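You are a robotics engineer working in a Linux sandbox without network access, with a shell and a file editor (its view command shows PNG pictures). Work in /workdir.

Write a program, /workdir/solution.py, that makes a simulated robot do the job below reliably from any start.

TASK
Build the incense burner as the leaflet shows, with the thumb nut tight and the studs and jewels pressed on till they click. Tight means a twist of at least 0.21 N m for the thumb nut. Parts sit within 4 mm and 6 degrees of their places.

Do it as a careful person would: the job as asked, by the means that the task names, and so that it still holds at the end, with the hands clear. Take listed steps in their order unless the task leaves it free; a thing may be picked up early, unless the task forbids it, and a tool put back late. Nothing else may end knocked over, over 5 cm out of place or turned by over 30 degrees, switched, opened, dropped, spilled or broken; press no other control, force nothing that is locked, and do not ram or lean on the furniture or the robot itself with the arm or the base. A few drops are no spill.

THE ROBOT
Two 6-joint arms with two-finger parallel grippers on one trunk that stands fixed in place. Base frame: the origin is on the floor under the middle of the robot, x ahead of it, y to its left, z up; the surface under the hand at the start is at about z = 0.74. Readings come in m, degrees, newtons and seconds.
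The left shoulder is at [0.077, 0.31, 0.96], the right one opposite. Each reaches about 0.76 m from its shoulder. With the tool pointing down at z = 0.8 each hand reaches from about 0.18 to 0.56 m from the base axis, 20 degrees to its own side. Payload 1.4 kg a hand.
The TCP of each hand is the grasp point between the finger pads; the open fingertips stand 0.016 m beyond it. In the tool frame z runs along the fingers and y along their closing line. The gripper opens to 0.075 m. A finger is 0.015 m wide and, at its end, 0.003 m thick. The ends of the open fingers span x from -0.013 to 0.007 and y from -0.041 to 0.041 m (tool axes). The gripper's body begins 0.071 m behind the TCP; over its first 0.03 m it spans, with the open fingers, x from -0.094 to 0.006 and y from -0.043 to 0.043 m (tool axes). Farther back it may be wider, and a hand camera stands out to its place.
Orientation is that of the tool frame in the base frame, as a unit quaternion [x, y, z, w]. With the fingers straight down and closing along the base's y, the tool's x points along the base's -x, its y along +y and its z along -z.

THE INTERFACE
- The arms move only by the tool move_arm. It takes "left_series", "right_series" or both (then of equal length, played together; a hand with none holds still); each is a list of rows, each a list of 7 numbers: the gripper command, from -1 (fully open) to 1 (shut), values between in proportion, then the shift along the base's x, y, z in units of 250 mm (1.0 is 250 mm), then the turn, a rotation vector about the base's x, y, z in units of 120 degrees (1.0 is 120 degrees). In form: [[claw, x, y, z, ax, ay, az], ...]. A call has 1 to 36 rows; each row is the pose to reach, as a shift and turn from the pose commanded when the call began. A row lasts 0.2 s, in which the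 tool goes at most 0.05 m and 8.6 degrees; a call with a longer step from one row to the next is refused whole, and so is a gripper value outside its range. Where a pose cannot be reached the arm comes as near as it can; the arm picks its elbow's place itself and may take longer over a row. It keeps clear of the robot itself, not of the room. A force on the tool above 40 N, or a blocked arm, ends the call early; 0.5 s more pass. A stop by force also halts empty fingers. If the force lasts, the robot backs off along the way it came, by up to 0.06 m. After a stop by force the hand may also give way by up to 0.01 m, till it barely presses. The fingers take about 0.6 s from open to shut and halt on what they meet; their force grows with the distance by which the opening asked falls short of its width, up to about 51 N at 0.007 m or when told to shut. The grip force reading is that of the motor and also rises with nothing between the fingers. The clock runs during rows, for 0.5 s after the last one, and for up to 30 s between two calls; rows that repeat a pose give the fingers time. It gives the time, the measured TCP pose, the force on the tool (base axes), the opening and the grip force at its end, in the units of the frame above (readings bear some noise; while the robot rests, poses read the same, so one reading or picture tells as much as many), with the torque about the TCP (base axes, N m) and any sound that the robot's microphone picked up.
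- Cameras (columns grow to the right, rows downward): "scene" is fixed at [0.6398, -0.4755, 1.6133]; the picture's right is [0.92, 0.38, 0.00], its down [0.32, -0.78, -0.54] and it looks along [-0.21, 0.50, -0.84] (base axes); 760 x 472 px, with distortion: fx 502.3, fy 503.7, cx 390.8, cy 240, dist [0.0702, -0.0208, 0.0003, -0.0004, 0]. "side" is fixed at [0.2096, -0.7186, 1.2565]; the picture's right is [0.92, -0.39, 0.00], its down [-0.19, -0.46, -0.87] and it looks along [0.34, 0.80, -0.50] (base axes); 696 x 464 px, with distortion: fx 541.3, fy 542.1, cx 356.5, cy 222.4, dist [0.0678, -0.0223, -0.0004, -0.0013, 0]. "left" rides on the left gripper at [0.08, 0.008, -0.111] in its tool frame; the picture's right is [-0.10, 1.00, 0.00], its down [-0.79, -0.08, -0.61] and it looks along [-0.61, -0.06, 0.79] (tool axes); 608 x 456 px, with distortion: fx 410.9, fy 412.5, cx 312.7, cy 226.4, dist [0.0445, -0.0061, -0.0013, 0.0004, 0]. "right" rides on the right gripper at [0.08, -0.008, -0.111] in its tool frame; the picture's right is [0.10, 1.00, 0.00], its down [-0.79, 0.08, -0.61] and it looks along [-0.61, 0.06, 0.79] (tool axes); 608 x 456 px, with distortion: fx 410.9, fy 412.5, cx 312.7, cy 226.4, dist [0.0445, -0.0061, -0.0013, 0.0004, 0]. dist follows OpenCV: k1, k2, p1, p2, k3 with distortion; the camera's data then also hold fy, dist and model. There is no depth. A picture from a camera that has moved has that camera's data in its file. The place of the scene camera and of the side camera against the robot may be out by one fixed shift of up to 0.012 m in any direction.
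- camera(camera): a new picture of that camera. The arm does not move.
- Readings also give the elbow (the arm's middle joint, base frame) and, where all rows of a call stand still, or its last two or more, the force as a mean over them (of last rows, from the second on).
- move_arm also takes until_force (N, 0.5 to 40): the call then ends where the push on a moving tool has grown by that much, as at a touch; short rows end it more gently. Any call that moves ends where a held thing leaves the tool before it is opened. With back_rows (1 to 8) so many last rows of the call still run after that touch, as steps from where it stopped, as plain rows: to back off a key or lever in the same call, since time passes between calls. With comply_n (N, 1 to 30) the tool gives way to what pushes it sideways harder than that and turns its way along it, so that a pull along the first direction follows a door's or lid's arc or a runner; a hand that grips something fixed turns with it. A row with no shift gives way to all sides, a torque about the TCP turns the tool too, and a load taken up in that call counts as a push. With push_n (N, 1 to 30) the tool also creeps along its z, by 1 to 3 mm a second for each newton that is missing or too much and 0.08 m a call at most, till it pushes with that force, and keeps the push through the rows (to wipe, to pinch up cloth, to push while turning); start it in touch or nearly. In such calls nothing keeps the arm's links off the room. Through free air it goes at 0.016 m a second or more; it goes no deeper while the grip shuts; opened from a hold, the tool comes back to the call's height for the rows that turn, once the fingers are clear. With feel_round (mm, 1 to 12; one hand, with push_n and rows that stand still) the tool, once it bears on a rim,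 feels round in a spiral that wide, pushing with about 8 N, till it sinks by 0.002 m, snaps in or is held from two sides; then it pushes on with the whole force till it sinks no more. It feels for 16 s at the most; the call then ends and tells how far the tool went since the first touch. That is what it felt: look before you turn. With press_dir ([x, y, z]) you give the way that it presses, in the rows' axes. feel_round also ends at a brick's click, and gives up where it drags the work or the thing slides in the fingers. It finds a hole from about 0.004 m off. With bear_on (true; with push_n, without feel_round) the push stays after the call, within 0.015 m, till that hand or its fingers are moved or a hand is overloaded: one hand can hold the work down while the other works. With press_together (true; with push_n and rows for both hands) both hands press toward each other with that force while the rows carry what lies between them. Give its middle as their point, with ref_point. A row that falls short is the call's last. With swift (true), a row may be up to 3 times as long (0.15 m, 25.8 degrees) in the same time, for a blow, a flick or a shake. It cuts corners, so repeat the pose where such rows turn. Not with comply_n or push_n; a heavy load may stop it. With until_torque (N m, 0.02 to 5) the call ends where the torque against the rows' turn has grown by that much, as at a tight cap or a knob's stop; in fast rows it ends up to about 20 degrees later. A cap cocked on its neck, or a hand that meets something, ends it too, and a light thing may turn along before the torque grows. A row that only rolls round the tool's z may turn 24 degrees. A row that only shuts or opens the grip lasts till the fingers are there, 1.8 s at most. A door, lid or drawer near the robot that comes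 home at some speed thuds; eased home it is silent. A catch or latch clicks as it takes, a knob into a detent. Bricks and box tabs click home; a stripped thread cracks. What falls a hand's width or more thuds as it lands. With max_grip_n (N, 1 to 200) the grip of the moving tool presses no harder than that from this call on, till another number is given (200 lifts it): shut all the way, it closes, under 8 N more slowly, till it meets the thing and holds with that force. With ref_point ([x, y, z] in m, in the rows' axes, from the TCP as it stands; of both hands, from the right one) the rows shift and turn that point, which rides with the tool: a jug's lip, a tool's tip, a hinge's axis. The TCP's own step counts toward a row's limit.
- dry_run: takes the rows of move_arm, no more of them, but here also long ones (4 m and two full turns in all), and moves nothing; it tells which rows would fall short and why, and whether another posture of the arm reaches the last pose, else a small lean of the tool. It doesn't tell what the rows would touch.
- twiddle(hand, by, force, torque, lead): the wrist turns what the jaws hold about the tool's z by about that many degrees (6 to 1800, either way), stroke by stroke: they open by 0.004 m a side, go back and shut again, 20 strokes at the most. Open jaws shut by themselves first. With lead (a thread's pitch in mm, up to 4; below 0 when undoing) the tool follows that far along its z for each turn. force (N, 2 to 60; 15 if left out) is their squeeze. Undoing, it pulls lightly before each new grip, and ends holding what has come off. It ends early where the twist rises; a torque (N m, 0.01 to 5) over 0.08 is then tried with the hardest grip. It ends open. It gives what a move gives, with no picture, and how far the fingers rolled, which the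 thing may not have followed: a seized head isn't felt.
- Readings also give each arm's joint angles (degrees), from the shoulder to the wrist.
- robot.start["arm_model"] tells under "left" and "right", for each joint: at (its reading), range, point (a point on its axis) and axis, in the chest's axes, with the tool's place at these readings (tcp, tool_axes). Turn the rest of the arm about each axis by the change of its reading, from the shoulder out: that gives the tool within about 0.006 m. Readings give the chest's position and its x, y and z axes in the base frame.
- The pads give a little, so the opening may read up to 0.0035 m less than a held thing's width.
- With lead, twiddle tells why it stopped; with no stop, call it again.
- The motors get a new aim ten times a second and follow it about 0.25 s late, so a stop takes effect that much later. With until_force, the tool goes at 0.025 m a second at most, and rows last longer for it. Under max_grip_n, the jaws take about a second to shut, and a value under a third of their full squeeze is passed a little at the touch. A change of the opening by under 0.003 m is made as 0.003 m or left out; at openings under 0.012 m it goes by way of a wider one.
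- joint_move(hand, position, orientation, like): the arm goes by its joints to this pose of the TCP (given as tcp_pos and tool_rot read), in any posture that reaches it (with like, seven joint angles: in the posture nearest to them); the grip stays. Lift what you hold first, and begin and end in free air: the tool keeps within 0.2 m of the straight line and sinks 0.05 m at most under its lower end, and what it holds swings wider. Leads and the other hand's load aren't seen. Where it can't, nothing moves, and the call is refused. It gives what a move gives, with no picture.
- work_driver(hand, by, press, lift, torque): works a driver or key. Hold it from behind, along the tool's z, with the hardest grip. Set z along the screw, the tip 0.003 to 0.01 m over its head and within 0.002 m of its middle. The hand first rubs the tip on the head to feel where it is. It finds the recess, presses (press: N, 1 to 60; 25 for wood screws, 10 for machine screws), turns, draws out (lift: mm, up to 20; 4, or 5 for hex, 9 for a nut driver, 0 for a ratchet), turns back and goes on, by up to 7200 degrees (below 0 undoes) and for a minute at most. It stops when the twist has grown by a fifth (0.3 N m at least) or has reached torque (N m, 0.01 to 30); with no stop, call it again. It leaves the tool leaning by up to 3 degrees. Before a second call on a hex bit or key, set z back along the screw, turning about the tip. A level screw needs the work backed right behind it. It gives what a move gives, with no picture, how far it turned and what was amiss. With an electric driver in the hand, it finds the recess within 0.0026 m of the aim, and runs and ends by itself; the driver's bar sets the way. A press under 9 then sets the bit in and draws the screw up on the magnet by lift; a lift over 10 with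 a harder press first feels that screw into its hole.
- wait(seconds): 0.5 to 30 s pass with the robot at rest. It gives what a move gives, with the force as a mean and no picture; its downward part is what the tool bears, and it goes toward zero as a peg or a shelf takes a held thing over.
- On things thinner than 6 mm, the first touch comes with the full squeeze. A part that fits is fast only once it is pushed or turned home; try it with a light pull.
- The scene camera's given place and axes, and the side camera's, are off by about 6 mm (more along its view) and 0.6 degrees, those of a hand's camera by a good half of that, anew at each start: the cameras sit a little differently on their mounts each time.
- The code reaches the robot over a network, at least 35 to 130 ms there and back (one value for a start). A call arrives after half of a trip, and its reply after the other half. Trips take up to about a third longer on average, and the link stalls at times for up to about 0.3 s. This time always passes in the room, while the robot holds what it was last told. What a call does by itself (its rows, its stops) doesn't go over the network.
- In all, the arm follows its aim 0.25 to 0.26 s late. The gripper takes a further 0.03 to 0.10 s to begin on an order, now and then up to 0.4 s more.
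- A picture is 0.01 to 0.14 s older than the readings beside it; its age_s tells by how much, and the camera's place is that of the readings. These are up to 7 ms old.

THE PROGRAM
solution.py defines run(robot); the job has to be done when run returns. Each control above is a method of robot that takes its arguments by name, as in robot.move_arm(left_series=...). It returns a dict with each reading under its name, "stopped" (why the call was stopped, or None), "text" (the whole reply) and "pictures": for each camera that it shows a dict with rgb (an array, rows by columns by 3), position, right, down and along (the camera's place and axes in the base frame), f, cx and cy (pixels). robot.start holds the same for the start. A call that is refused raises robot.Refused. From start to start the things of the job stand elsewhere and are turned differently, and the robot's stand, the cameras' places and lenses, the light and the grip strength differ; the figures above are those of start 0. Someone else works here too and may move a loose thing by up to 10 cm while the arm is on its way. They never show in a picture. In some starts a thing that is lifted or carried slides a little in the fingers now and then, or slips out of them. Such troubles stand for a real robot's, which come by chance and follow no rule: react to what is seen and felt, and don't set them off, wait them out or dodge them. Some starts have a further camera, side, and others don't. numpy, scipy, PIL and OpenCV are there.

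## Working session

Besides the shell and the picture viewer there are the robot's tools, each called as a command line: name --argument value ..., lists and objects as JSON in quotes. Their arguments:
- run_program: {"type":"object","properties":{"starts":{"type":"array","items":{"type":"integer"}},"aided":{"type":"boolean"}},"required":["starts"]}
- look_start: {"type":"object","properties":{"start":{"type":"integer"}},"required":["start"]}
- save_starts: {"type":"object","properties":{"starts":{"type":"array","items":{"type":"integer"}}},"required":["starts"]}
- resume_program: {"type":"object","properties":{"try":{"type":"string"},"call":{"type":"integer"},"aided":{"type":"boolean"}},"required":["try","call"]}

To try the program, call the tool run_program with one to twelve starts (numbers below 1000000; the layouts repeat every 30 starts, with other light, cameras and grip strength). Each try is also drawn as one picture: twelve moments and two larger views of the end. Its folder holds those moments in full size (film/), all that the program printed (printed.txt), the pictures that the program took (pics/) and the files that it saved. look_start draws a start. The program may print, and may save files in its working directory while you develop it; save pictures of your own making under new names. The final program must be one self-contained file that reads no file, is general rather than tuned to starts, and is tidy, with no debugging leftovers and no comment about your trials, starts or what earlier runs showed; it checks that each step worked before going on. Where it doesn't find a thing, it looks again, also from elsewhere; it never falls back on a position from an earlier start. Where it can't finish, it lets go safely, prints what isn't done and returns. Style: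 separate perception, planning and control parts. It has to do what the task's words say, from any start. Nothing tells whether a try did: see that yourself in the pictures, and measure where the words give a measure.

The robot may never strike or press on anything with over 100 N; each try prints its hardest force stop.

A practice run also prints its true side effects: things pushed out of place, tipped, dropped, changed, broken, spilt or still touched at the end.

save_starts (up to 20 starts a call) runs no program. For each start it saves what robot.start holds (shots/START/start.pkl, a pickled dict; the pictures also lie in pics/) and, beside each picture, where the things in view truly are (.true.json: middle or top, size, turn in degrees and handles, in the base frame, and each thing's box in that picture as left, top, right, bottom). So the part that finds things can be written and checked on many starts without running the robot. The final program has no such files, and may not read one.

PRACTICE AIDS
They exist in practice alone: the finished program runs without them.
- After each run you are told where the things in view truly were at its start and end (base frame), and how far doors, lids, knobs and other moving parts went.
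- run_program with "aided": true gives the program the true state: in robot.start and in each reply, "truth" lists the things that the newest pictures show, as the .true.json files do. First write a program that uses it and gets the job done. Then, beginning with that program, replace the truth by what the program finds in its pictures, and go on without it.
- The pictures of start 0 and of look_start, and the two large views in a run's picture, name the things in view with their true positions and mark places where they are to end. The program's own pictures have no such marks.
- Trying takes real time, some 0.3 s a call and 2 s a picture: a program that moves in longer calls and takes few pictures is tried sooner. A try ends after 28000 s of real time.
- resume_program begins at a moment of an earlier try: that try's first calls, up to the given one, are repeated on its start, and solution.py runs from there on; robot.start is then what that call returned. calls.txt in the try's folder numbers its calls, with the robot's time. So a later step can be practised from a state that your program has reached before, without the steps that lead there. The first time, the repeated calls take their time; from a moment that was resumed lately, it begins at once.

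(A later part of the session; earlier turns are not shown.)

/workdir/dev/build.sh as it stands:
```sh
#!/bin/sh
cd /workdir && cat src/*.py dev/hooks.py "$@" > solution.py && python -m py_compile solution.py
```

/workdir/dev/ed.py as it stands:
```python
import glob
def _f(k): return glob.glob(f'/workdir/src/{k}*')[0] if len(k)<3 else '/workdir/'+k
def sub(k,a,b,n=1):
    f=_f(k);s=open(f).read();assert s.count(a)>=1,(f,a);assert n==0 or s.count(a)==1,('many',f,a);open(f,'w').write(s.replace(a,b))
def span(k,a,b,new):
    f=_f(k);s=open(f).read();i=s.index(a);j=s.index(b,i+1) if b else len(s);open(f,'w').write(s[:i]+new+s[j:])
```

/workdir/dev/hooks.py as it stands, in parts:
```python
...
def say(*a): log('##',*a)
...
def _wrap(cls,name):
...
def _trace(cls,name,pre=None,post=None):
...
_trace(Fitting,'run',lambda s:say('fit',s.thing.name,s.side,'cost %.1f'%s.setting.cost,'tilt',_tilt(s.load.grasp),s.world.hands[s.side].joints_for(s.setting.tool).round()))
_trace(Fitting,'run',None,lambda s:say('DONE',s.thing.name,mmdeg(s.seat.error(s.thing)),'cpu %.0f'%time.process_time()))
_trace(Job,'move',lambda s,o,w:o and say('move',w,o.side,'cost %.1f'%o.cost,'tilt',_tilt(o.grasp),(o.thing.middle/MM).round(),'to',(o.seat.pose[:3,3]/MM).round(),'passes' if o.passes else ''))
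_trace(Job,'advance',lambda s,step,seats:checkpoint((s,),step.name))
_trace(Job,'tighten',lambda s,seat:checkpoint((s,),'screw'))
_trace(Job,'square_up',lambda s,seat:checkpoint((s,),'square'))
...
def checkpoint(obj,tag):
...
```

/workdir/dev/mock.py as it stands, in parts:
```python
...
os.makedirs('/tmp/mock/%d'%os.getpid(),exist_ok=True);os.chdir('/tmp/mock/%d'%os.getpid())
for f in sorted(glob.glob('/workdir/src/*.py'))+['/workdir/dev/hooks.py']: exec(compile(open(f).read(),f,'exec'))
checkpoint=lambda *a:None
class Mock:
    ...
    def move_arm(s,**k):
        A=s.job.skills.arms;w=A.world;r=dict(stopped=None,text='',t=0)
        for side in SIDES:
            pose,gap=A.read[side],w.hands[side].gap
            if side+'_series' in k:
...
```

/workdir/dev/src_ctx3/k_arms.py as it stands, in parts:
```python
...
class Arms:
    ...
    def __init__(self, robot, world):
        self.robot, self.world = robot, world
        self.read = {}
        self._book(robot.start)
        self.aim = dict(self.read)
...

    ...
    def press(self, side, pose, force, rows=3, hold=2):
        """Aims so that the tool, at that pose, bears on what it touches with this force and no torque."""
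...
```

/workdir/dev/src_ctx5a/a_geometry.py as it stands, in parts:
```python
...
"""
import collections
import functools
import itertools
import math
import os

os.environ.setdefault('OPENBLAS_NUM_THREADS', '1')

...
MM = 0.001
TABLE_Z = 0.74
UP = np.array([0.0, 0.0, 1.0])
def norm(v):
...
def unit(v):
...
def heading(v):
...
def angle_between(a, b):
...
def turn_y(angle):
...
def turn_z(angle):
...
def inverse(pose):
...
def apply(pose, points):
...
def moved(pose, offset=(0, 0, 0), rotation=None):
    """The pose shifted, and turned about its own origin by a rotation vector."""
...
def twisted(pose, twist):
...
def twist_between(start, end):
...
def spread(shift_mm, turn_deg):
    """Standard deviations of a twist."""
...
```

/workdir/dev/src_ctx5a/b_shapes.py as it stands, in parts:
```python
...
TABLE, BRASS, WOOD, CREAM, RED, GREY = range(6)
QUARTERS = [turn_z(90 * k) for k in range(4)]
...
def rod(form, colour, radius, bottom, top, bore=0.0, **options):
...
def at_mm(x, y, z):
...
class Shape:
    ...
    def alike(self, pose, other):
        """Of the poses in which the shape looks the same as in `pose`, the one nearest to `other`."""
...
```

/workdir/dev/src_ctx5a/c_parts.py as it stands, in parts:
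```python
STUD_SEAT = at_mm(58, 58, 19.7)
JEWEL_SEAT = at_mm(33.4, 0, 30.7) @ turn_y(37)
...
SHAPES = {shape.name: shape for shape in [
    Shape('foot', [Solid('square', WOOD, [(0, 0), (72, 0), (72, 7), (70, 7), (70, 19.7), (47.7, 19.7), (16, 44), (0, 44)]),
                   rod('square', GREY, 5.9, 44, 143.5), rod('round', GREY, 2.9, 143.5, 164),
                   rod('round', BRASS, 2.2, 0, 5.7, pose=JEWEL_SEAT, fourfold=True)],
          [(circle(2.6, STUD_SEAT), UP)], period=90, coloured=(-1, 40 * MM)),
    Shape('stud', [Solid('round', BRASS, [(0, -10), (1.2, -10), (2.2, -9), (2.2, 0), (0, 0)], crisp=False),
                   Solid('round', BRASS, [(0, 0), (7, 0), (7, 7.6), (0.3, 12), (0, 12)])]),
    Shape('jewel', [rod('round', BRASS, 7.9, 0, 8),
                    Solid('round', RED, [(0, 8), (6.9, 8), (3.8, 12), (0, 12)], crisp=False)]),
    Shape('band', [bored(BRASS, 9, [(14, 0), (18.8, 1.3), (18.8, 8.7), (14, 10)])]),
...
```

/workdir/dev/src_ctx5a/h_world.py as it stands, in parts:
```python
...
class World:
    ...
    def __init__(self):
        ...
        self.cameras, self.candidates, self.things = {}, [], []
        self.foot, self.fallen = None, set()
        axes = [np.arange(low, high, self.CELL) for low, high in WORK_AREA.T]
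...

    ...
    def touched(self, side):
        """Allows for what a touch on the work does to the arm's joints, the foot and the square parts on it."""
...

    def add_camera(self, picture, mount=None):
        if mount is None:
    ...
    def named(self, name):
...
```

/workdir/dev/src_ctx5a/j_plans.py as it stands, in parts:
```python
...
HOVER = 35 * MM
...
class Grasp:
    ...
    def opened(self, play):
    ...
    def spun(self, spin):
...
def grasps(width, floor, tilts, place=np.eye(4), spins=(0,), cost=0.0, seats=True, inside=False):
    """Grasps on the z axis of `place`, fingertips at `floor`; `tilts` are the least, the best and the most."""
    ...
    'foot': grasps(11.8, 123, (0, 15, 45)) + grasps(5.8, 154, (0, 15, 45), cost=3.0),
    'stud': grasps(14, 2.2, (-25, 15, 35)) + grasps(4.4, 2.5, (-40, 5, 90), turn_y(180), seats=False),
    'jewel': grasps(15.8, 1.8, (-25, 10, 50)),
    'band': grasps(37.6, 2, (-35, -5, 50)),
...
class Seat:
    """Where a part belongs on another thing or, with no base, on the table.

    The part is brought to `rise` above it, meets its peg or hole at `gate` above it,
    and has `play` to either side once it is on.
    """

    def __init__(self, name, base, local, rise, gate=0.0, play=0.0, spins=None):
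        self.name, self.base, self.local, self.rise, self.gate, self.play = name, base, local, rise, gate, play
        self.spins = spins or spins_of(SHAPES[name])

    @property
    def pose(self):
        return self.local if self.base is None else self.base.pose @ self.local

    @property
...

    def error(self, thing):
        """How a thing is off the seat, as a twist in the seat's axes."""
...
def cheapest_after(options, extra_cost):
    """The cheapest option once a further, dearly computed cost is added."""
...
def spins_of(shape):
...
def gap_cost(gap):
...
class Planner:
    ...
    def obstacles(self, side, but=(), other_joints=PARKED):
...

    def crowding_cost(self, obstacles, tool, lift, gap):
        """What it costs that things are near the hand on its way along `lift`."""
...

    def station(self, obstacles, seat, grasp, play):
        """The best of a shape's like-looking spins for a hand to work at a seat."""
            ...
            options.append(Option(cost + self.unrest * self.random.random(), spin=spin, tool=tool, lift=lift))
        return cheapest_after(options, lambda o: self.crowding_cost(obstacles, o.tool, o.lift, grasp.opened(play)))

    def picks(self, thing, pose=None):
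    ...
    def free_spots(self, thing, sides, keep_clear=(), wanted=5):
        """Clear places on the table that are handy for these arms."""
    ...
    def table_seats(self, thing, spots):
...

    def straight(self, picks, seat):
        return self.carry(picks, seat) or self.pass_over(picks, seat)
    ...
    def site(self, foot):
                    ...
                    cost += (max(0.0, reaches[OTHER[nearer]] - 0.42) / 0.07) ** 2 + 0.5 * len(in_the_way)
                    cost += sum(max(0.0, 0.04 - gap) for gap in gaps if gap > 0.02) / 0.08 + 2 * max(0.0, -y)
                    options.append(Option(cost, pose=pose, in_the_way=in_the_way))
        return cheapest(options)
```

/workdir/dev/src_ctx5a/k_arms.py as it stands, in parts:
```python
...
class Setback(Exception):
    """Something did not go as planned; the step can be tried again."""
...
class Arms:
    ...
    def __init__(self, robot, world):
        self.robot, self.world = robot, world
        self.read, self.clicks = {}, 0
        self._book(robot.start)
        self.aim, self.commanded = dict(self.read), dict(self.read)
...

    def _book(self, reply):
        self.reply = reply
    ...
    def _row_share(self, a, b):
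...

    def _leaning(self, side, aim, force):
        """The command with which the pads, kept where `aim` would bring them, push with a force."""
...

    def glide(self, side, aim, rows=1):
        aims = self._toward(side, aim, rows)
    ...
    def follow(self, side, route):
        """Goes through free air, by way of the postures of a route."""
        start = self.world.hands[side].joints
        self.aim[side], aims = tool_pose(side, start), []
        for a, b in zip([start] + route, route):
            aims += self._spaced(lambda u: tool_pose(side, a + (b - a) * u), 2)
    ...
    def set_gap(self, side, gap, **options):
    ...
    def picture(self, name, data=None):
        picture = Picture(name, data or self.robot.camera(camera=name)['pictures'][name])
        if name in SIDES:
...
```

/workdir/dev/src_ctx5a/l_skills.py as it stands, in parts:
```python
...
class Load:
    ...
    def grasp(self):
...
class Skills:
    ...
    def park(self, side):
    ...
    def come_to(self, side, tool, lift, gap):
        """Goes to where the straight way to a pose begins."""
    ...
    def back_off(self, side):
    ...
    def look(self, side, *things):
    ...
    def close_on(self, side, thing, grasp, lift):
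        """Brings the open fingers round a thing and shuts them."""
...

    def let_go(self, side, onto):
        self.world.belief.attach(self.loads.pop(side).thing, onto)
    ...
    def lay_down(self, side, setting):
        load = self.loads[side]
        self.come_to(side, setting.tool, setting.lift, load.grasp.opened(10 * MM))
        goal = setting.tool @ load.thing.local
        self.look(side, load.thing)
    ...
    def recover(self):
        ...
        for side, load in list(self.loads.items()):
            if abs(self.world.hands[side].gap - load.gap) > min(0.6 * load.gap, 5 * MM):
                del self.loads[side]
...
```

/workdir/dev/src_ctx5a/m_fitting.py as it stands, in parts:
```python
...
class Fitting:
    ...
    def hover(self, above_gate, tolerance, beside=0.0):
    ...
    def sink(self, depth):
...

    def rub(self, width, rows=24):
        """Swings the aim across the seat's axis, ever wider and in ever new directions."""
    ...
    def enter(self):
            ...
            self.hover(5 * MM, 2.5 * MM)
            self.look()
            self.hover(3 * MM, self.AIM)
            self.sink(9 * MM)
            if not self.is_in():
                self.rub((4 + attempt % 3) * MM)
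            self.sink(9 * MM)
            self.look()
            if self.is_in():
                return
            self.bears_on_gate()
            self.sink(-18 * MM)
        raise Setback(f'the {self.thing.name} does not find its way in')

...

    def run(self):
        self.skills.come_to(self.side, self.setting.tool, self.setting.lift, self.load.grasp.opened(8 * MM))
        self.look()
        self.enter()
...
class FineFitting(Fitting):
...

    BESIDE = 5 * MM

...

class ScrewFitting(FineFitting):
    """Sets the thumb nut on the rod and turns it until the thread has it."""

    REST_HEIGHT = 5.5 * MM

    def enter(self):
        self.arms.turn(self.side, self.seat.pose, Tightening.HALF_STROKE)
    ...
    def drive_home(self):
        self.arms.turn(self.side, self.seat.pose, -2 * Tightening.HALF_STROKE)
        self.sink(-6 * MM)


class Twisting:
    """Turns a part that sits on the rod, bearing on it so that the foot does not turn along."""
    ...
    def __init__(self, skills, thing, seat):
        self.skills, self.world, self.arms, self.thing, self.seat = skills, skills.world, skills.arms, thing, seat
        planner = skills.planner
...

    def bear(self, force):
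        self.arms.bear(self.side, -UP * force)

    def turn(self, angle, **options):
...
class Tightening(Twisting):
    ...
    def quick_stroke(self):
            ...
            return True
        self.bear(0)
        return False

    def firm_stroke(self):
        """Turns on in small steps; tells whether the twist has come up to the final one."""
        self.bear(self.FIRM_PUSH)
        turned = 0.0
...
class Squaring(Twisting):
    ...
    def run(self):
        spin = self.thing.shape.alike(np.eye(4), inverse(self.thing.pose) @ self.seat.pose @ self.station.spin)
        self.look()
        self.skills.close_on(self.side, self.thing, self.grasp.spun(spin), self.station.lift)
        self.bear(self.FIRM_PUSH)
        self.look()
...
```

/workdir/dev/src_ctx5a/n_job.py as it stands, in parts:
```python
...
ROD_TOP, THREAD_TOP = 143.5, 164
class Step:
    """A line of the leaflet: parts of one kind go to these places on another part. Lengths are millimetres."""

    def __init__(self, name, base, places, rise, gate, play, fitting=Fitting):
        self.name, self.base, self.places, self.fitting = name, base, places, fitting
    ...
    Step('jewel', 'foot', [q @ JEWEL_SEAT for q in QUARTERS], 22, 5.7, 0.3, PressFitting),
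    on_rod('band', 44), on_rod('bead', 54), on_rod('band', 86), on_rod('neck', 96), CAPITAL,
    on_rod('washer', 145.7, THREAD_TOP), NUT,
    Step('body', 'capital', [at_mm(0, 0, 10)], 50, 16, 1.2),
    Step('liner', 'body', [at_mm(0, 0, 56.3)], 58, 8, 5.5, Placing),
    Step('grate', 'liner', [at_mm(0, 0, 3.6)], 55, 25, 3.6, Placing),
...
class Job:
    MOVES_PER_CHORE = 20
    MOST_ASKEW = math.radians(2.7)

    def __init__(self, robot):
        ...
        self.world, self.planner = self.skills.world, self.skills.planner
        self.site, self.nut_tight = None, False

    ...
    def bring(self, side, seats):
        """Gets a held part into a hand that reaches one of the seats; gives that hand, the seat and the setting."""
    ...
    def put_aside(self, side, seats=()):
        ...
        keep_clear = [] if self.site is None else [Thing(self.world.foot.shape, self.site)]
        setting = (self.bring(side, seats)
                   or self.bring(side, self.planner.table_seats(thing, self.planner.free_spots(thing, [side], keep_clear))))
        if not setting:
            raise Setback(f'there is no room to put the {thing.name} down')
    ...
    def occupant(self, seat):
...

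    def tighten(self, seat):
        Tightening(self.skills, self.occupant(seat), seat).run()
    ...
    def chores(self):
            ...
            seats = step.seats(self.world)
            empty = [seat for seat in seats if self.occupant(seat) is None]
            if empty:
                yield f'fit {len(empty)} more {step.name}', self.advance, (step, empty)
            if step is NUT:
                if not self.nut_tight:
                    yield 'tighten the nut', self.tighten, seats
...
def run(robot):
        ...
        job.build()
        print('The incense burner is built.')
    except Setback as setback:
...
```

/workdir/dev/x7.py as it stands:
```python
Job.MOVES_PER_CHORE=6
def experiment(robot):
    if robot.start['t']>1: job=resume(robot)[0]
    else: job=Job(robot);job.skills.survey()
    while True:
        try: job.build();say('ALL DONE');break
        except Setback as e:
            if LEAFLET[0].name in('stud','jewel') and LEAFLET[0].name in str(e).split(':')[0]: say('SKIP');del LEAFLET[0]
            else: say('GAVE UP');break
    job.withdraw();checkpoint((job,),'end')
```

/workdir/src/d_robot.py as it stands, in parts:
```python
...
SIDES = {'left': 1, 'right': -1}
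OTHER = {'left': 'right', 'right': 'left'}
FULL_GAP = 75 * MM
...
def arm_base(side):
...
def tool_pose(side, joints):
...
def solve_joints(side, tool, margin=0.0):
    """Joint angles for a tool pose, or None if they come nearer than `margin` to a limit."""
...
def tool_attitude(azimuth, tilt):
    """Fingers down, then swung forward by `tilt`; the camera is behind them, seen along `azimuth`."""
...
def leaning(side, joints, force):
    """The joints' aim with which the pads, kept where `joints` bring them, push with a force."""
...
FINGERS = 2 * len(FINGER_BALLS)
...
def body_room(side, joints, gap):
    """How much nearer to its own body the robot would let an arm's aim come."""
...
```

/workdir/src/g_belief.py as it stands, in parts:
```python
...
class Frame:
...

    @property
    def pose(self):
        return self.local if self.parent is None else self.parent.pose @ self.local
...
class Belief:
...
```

View /workdir/dev/v.png

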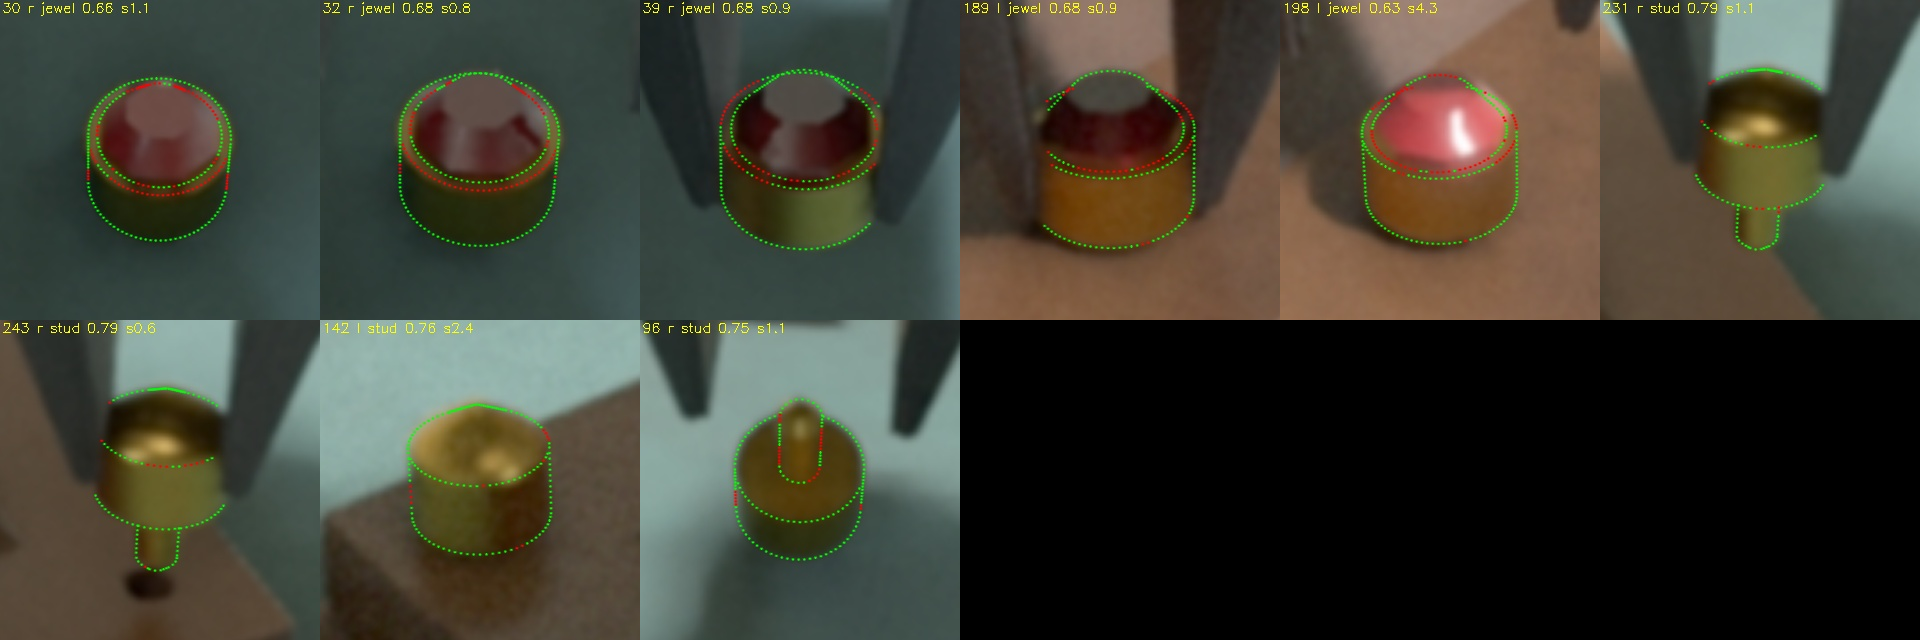

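```bash
cd /workdir; PYTHONPATH=dev python - <<'E'
from ed import *
sub('a','import collections\n','import collections\nimport contextlib\n')
sub('a','import os\n','import os\nimport re\n')
sub('c',"rod('round', BRASS, 7.9, 0, 8)","rod('round', BRASS, 8, 0, 8)")
sub('c',"(0, 8), (6.9, 8), (3.8, 12)","(0, 8), (7.1, 8), (3.9, 12)")
# world
sub('h',"self.foot, self.fallen = None, set()","self.foot, self.fallen, self.clicked = None, set(), set()")
sub('h','''    def add_camera(self''','''    def hear(self, sound):
        """Books a click, or the pop with which it comes undone, for the stud or jewel that is nearest to a hand."""
        parts = [thing for thing in self.named('stud') + self.named('jewel')
                 if thing.parent is not None and (thing in self.clicked) == (sound == 'pop')]
        parts.sort(key=lambda thing: min(norm(thing.middle - hand.pose[:3, 3]) for hand in self.hands.values()))
        self.clicked ^= set(parts[:1])

    def add_camera(self''')
# planner
sub('j',"'stud': grasps(14, 2.2,","'stud': grasps(14, 2.7,")
sub('j',"'jewel': grasps(15.8, 1.8,","'jewel': grasps(15.8, 2.5,")
span('j','''    The part is brought to `rise`''','''    @property
    def pose(self):''','''    The part is brought to `rise` above it, meets its peg or hole at `gate` above it,
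    has `play` to either side once it is on, and is pushed on with `force` at the most.
    """

    STEEPEST_PUSH = 16  # from the vertical; a flatter push would slide the foot

    def __init__(self, name, base, local, rise, gate=0.0, play=0.0, force=0.0, spins=None):
        self.name, self.base, self.local = name, base, local
        self.rise, self.gate, self.play, self.force = rise, gate, play, force
        self.spins = spins or spins_of(SHAPES[name])

''')
sub('j','''    def error(self, thing):''','''    def push(self, force):
        return -force * (turn_z(heading(self.away)) @ turn_y(min(angle_between(self.away, UP), self.STEEPEST_PUSH)))[:3, 2]

    def error(self, thing):''')
span('j','''    def crowding_cost(''','''    def station(''','''    def crowding_cost(self, obstacles, tool, lift, gap, push):
        """What it costs that things, or the robot's body, are near the hand on its way along `lift` and as it pushes."""
        hand, joints = obstacles.hand, obstacles.hand.joints_for(tool)
        balls = hand.balls(joints, gap)
        balls[FINGERS:, 3] += 6 * MM
        if (balls[:, 2] - balls[:, 3]).min() < TABLE_Z - 3 * MM:
            return math.inf
        heights = np.linspace(5 * MM, norm(lift), 2 + int(norm(lift) / 0.025))
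        swept = np.concatenate([balls + np.append(unit(lift) * height, 0) for height in heights])
        aims = [hand.joints_for(moved(tool, lift))] + [leaning(hand.side, joints, share * push) for share in (0, 0.5, 1)]
        return gap_cost(obstacles.gaps(swept).min()) + gap_cost(min(body_room(hand.side, aim, gap) for aim in aims) / 2)

''')
sub('j','''        return cheapest_after(options, lambda o: self.crowding_cost(obstacles, o.tool, o.lift, grasp.opened(play)))''','''        return cheapest_after(options, lambda o: self.crowding_cost(
            obstacles, o.tool, o.lift, grasp.opened(play), seat.push(seat.force)))''')
sub('j','''/ 0.08 + 2 * max(0.0, -y)
''','''/ 0.08 + 2 * max(0.0, -y)
                    cost += (max(0.0, 0.385 - x) / 0.025) ** 2
''')
# arms
span('k','''        self.read, self.clicks = {}, 0''','''        self._book(robot.start)''','''        self.read = {}
''')
span('k','''    def _book(self, reply):''','''        for side in SIDES:
            self.read[side]''','''    def _listen(self, reply):
        for line in re.findall(r'heard.*', reply.get('text', '')):
            for sound in re.findall(r'snap|click|pop', line):
                self.world.hear(sound)
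        return reply

    def _book(self, reply):
        self.reply = self._listen(reply)
''')
span('k','''    def _leaning(self''','''    def glide(self''','''    def _stages(self, side, aims, pushes):
        """Yields a command for each row, with the aim and the push that it serves."""
        last = self.commanded[side]
        for aim, push in zip(aims, pushes):
            joints = solve_joints(side, aim, -20) if push.any() else None
            command = aim if joints is None else tool_pose(side, leaning(side, joints, push))
            for share in np.linspace(0, 1, 2 + int(self._row_share(last, command) - 0.01))[1:]:
                yield twisted(last, share * twist_between(last, command)), aim, push
            last = command

    def send(self, side, aims, pushes=None, **options):
        claw = float(np.clip(1 - 2 * self.gap_asked[side] / FULL_GAP, -1, 1))
        stages = list(self._stages(side, aims, pushes or [self.push[side]] * len(aims)))
        for first in range(0, len(stages), self.ROWS):
            chunk = stages[first:first + self.ROWS]
            commands = [self.commanded[side]] + [stage[0] for stage in chunk]
            rows = [[claw] + (twist_between(commands[0], pose) / spread(250, 120)).tolist() for pose in commands[1:]]
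            try:
                self._book(self.robot.move_arm(**{f'{side}_series': rows}, **options))
            except self.robot.Refused as refusal:
                raise Setback(f'a move was refused ({refusal})') from refusal
            self.commanded[side], self.aim[side], self.push[side] = chunk[-1]
            if self.reply['stopped']:
                self._start_afresh(side)
                raise Setback(f'the {side} arm was stopped ({self.reply["stopped"]})')
            for row, short in re.findall(r'row (\\d+):[^()]*?short by ([\\d.]+) m', self.reply['text'])[-1:]:
                before, missed = commands[int(row) - 1:int(row) + 1]
                back = twist_between(missed, before)
                self.commanded[side] = twisted(missed, back * min(1.0, float(short) / (norm(back[:3]) + 1e-6)))
                _, self.aim[side], self.push[side] = chunk[int(row) - 1]
                raise Setback(f'the {side} arm falls short of its aim')

    def _start_afresh(self, side):
        self.aim[side] = self.commanded[side] = self.read[side]
        self.push[side] = np.zeros(3)

''')
sub('k','''        start = self.world.hands[side].joints
        self.aim[side], aims = tool_pose(side, start), []
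''','''        if self._row_share(self.commanded[side], self.read[side]) > 0.25:
            self._start_afresh(side)
        start, aims = self.world.hands[side].joints, []
''')
sub('k',"data or self.robot.camera(camera=name)['pictures'][name]","data or self._listen(self.robot.camera(camera=name))['pictures'][name]")
# skills
sub('l','''    def let_go(self, side, onto):''','''    def press(self, side, thing, seat):
        """Presses a part ever harder until it clicks, and then opens the fingers while they still bear on it."""
        arms, (_, _, opened) = self.arms, self.ways_out[side]
        with contextlib.suppress(Setback):
            for force in np.linspace(14, seat.force, 5):
                if thing not in self.world.clicked:
                    arms.bear(side, seat.push(force), moved(arms.aim[side], -seat.away * MM))
        self.world.touched(side)
        arms.bear(side, seat.push(4))
        if thing in self.world.clicked:
            arms.set_gap(side, opened)

    def let_go(self, side, onto):''')
sub('l','''        load = self.loads[side]
        self.come_to(side, setting.tool''','''        load = self.loads[side]
        self.park(OTHER[side])
        self.come_to(side, setting.tool''')
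sub('l','''            if abs(self.world.hands[side].gap - load.gap) >''','''            if load.thing in self.world.clicked:
                self.let_go(side, self.world.foot)
            elif abs(self.world.hands[side].gap - load.gap) >''')
# fitting
sub('m','''    def rub(self''','''    def touch_down(self):
        self.sink(9 * MM)

    def bear_down(self):
        self.sink(9 * MM)

    def lift_off(self):
        self.sink(-18 * MM)

    def rub(self''')
sub('m','''            self.sink(9 * MM)
            if not self.is_in():
                self.rub((4 + attempt % 3) * MM)
            self.sink(9 * MM)
''','''            self.touch_down()
            if not self.is_in():
                self.rub((4 + attempt % 3) * MM)
            self.bear_down()
''')
sub('m','''            self.bears_on_gate()
            self.sink(-18 * MM)
''','''            self.bears_on_gate()
            self.lift_off()
''')
sub('m','''    def run(self):
        self.skills.come_to(self.side, self.setting.tool''','''    def run(self):
        self.skills.park(OTHER[self.side])
        self.skills.come_to(self.side, self.setting.tool''')
span('m','''    BESIDE = 5 * MM''','''class ScrewFitting''','''    BESIDE = -5 * MM
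    LEAST_DEPTH = 1.7 * MM

    @property
    def aside(self):
        return norm(self.seat.error(self.thing)[:2])

    def bear(self, force, rise=0.0):
        self.arms.bear(self.side, self.seat.push(force), moved(self.arms.aim[self.side], self.seat.away * rise))
        self.world.touched(self.side)

    def touch_down(self):
        self.sink(8 * MM)
        self.bear(3, 4 * MM)

    def bear_down(self):
        self.bear(7, -2 * MM)

    def lift_off(self):
        self.bear(0)
        self.sink(-9 * MM)

    def is_in(self):
        return self.height < self.seat.gate - self.LEAST_DEPTH and self.aside < 4 * MM

    def bears_on_gate(self):
        if self.aside < 8.5 * MM:
            super().bears_on_gate()

    def enter(self):
        self.hover(3 * MM, 1.2 * MM, self.BESIDE)
        self.touch_down()
        self.look()
        self.bears_on_gate()
        self.lift_off()
        super().enter()


class PressFitting(FineFitting):
    """Presses a stud or a jewel on till it clicks."""

    def drive_home(self):
        self.skills.press(self.side, self.thing, self.seat)
        if self.thing not in self.world.clicked:
            self.look()
            if not self.is_in():
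                raise Setback(f'the {self.thing.name} has missed its seat')


''')
sub('m','''    REST_HEIGHT = 5.5 * MM
''','''    REST_HEIGHT = 5.5 * MM
    LEAST_DEPTH = 3.7 * MM
''')
sub('m','''        self.sink(-6 * MM)
''','''        self.bear(0)
''')
span('m','class Twisting:','''        self.skills, self.world, self.arms, self.thing, self.seat =''','''class Reworking:
    """Takes hold of a part that sits on the work already."""

    def __init__(self, skills, thing, seat):
''')
sub('m','''    def bear(self, force):
        self.arms.bear(self.side, -UP * force)
''','''    def take_hold(self):
        spin = self.thing.shape.alike(np.eye(4), inverse(self.thing.pose) @ self.seat.pose @ self.station.spin)
        self.skills.close_on(self.side, self.thing, self.grasp.spun(spin), self.station.lift)


class Pressing(Reworking):
    """Presses home a stud or a jewel that has not clicked, or has come undone again."""

    def run(self):
        self.take_hold()
        self.skills.press(self.side, self.thing, self.seat)
        self.skills.back_off(self.side)


class Twisting(Reworking):
    """Turns a part that sits on the rod, bearing on it so that the foot does not turn along."""

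    def bear(self, force):
        self.arms.bear(self.side, self.seat.push(force))
''')
sub('m','self.bear(self.FIRM_PUSH)','self.bear(self.seat.force)',0)
sub('m','''        spin = self.thing.shape.alike(np.eye(4), inverse(self.thing.pose) @ self.seat.pose @ self.station.spin)
        self.look()
        self.skills.close_on(self.side, self.thing, self.grasp.spun(spin), self.station.lift)
''','''        self.look()
        self.take_hold()
''')
# job
span('n','''    def __init__(self, name, base, places''','''    on_rod('band', 44)''','''    def __init__(self, name, base, places, rise, gate, play, force=0, fitting=Fitting):
        self.name, self.base, self.places, self.fitting = name, base, places, fitting
        self.measures = rise * MM, gate * MM, play * MM, force

    def seats(self, world):
        return [Seat(self.name, world.named(self.base)[0], place, *self.measures) for place in self.places]


def on_rod(name, height, top=ROD_TOP, force=0, fitting=Fitting):
    return Step(name, 'foot', [at_mm(0, 0, height)], THREAD_TOP + 14 - height, top - height, 0.5, force, fitting)


CAPITAL, NUT = on_rod('capital', 119.7, ROD_TOP, 22), on_rod('nut', 151.7, THREAD_TOP, 22, ScrewFitting)
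LEAFLET = [
    Step('stud', 'foot', [q @ STUD_SEAT for q in QUARTERS], 25, 10, 0.3, 32, PressFitting),
    Step('jewel', 'foot', [q @ JEWEL_SEAT for q in QUARTERS], 22, 5.7, 0.3, 32, PressFitting),
''')
sub('n',', Placing)',', fitting=Placing)',0)
sub('n','''        setting = (self.bring(side, seats)
                   or self.bring(side, self.planner.table_seats(thing, self.planner.free_spots(thing, [side], keep_clear))))
''','''        spots = self.planner.free_spots(thing, [side], keep_clear)
        setting = self.bring(side, seats) or self.bring(side, self.planner.table_seats(thing, spots))
        if not setting:
            self.world.fallen.add(thing.name)
            setting = self.bring(side, self.planner.makeshift_seats(thing, side, spots))
''')
sub('j','''    def straight(self''','''    def makeshift_seats(self, thing, side, spots):
        """Where a held thing comes down on the table just as it hangs in a hand that points down."""
        poses = [tool_attitude(heading(spot - arm_base(side)), 10) @ thing.local for spot in spots]
        depths = [max(-apply(pose, thing.shape.cloud)[:, 2].min(), 18 * MM) for pose in poses]
        return [Seat(thing.name, None, moved(pose, spot + UP * (TABLE_Z + depth)), HOVER, spins=[np.eye(4)])
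                for pose, spot, depth in zip(poses, spots, depths)]

    def straight(self''')
sub('n','''    def tighten(self, seat):''','''    def press_home(self, seat):
        self.pressings[self.occupant(seat)] += 1
        Pressing(self.skills, self.occupant(seat), seat).run()

    def tighten(self, seat):''')
sub('n','''            empty = [seat for seat in seats if self.occupant(seat) is None]
''','''            empty = [seat for seat in seats if self.occupant(seat) is None]
            for number, seat in enumerate(seats, 1):
                if self.occupant(seat) in self.unclicked() and self.pressings[self.occupant(seat)] < self.MOST_PRESSINGS:
                    yield f'press {step.name} {number} home', self.press_home, [seat]
''')
sub('n','''    def press_home(self''','''    def unclicked(self):
        return [thing for step in LEAFLET if step.fitting is PressFitting for thing in self.world.named(step.name)
                if thing.parent is self.world.foot and thing not in self.world.clicked]

    def press_home(self''')
sub('n','''    MOST_ASKEW =''','''    MOST_PRESSINGS = 4
    MOST_ASKEW =''')
sub('n','''        self.site, self.nut_tight = None, False''','''        self.site, self.nut_tight, self.pressings = None, False, collections.Counter()''')
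sub('n','''        print('The incense burner is built.')''','''        print('The incense burner is built.', *(f'One {thing.name} has not clicked.' for thing in job.unclicked()))''')
sub('dev/hooks.py',"_trace(Job,'tighten'","_trace(Job,'press_home',lambda s,seat:(checkpoint((s,),'press'),say('press again',seat.name)))\n_trace(Job,'tighten'")
sub('dev/hooks.py',"'cpu %.0f'%time.process_time()))\n_trace(Job,'move'","'clicked'*(s.thing in s.world.clicked),'cpu %.0f'%time.process_time()))\n_trace(Job,'move'")
E
cat dev/mock.py
```

```text
# offline smoke test of planner + job logic: mock.py CHECKPOINT_GLOB [first]   (perfect motion, no perception)
import glob,sys,os
paths=sorted(glob.glob(os.path.abspath(sys.argv[1])))
os.makedirs('/tmp/mock/%d'%os.getpid(),exist_ok=True);os.chdir('/tmp/mock/%d'%os.getpid())
for f in sorted(glob.glob('/workdir/src/*.py'))+['/workdir/dev/hooks.py']: exec(compile(open(f).read(),f,'exec'))
checkpoint=lambda *a:None
class Mock:
    class Refused(Exception): pass
    def __init__(s): s.start={};s.stop={};s.twist=0
    def move_arm(s,**k):
        A=s.job.skills.arms;w=A.world;r=dict(stopped=None,text='',t=0)
        for side in SIDES:
            pose,gap=A.read[side],w.hands[side].gap
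            if side+'_series' in k:
                rows=np.array(k[side+'_series']);d=np.diff(np.r_[np.zeros((1,6)),rows[:,1:]],axis=0)
                if np.linalg.norm(d[:,:3],axis=1).max()>.2 or np.linalg.norm(d[:,3:],axis=1).max()>8.9/120*1.25: raise s.Refused('step')
                for row in rows:
                    p=twisted(A.commanded[side],row[1:]*spread(250,120))
                    if solve_joints(side,p,-3) is None: r['text']='out of reach'
                    else: pose=p
                gap=(1-rows[-1,0])/2*FULL_GAP
                if abs(rows[-1,0])==1 and side in s.stop: gap=s.stop[side]
                if norm(A.push[side])>10: r['text']+='\nheard: snap'
                if 'until_torque' in k: r['stopped']='torque'
            q=cv2.Rodrigues(pose[:3,:3])[0][:,0];a=norm(q)
            r.update({side+'_tcp_pos':pose[:3,3],side+'_tool_rot':np.r_[q/a*math.sin(a/2),math.cos(a/2)],side+'_finger_gap':gap,side+'_force':[0,0,0],side+'_grasp_force':0,side+'_wrist_torque':[0,0,.5]})
        return r
Arms._leaning=lambda s,side,aim,f:aim
Arms.picture=lambda s,*a:None
World.track=lambda s,*a,**k:True
World.detect=World.map_table=World.rests_at=Fitting.bears_on_gate=lambda *a:None
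@_wrap(Skills,'close_on')
def _(old,s,side,thing,grasp,*a): s.arms.robot._r.stop[side]=grasp.width;old(s,side,thing,grasp,*a)
@_wrap(Tightening,'grip')
def _(old,s): s.arms.robot._r.stop[s.side]=s.grasp.width;old(s)
if os.path.exists('/workdir/dev/mock_extra.py'): exec(open('/workdir/dev/mock_extra.py').read())
for path in paths:
    name=path.split('/')[-3];_LOG=open('/tmp/mock/%s.txt'%name,'w',buffering=1);t0=time.process_time()
    m=Mock();job=m.job=restore(path,_Robot(m))[0];A=job.skills.arms
    A.free_lead={s:np.zeros(6) for s in SIDES};A.push={s:np.zeros(3) for s in SIDES};A.aim=dict(A.read);A.commanded=dict(A.aim)
    job.__dict__.setdefault('nut_tight',False);job.skills.__dict__.setdefault('foot_astray',False)
    if 'prepare' in globals(): prepare(job)
    try: job.build();res='ok'
    except Setback as e: res='FAIL %s'%e
    except Exception: res=traceback.format_exc()[-600:]
    L=open('/tmp/mock/%s.txt'%name).read().split('\n')
    print(name,res,'calls',_S['call'],'cpu %.0f'%(time.process_time()-t0),'moves',sum('## move' in l for l in L),dict(collections.Counter(l.split('SETBACK')[1][:50] for l in L if 'SETBACK' in l and 'torque' not in l)),flush=True)
```

```bash
cd /workdir; PYTHONPATH=dev python - <<'E'
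from ed import *
sub('dev/mock.py',"Arms._leaning=lambda s,side,aim,f:aim","""@_wrap(Arms,'_stages')
def _(old,s,side,aims,pushes): return [(c,a,pushes[-1]) for c,a,_ in old(s,side,aims,[0*p for p in pushes])]""")
sub('dev/mock.py',"r['text']='out of reach'","r['text']='out of reach row 1: short by 0.01 m'")
sub('dev/mock.py',"if norm(A.push[side])>10: r['text']+='\\nheard: snap'","if 13<norm(A.push[side])<15 and len(rows)==7: r['text']+='\\nheard: snap'")
sub('dev/mock.py',"job.__dict__.setdefault('nut_tight',False);","job.__dict__.setdefault('pressings',collections.Counter());job.world.__dict__.setdefault('clicked',set());job.__dict__.setdefault('nut_tight',False);")
E
(python dev/mock.py 'runs/026*[024]/cp/0025*' & python dev/mock.py 'runs/026*[135]/cp/0025*'; wait); grep -h "## fit \(stud\|jewel\)\|move foot" /tmp/mock/026_start10[03].txt | cut -c1-100
```

```text
026_start100 FAIL could not fit 1 more nut: the nut does not find its way in calls 1881 cpu 29 moves 18 {' the nut does not find its way in': 20, ' could not fit 1 more nut: the nut does not find i': 1}
026_start101 FAIL could not fit 1 more nut: the nut does not find its way in calls 1880 cpu 31 moves 19 {' the nut does not find its way in': 20, ' could not fit 1 more nut: the nut does not find i': 1}
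026_start102 FAIL could not fit 1 more nut: the nut does not find its way in calls 1883 cpu 34 moves 18 {' the nut does not find its way in': 20, ' could not fit 1 more nut: the nut does not find i': 1}
026_start104 FAIL could not fit 1 more nut: the nut does not find its way in calls 1863 cpu 30 moves 17 {' the nut does not find its way in': 20, ' could not fit 1 more nut: the nut does not find i': 1}
026_start103 FAIL could not fit 1 more neck: no further neck is to be seen calls 1640 cpu 78 moves 12 {' no further neck is to be seen': 20, ' could not fit 1 more neck: no further neck is to ': 1}
026_start105 FAIL could not fit 1 more nut: the nut does not find its way in calls 1889 cpu 27 moves 19 {' the nut does not find its way in': 20, ' could not fit 1 more nut: the nut does not find i': 1}
[48] ## move foot right cost 0.3 tilt 20 [497. -82. 822.] to [380.  50. 740.] 
[76] ## fit stud left cost 0.3 tilt 35 [-25.  30. 122.  -7.  -9.  15.]
[113] ## fit stud left cost 0.6 tilt 30 [-31.  20. 133.   9. -23.  55.]
[150] ## fit stud left cost 0.3 tilt 25 [-42.  46.  88.  22.  13. -26.]
[186] ## fit stud left cost 0.3 tilt 0 [-52.  50.  79.  49.   2.   7.]
[212] ## fit jewel right cost 0.5 tilt 10 [ 32.  37. 113.  -3.  30.  13.]
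[236] ## fit jewel right cost 0.6 tilt 5 [ 64.  42. 102.  12. -31. -19.]
[262] ## fit jewel left cost 0.4 tilt 30 [-30.  60.  60.  61.  -8. -18.]
[288] ## fit jewel right cost 1.0 tilt 45 [ 59.  58.  65.  42. -26.   0.]
[25] ## move foot left cost 0.8 tilt 30 [497.  19. 822.] to [370. -10. 740.] 
[55] ## fit stud right cost 0.3 tilt 30 [ 31.  31. 117.  -1.   8.  -9.]
[91] ## fit stud left cost 0.2 tilt 35 [-32.  35. 114.  -2.  -9.  11.]
[128] ## fit stud right cost 0.3 tilt 0 [56. 53. 73. 49.  2. -1.]
[163] ## fit stud left cost 0.4 tilt -5 [-60.  63.  57.  65.   2.  45.]
[190] ## fit jewel right cost 0.6 tilt 5 [ 25.  31. 121.   0.  34.   7.]
[214] ## fit jewel right cost 0.3 tilt 30 [ 54.  59.  62.  58.  -9. -20.]
[238] ## fit jewel right cost 0.5 tilt 35 [35. 54. 70. 49. 10. 26.]
[262] ## fit jewel right cost 1.4 tilt 40 [  49.   24.  124.   13.   13. -103.]
```

```bash
cd /workdir; echo "ScrewFitting.LEAST_DEPTH=.002" > /tmp/x; sed -i 's/^Arms.picture=lambda.*/&\nScrewFitting.LEAST_DEPTH=.002/' dev/mock.py; python dev/mock.py 'runs/026*[4]/cp/0025*'; dev/build.sh dev/xlib.py dev/x7.py
```

```text
026_start104 ok calls 479 cpu 25 moves 21 {}
```

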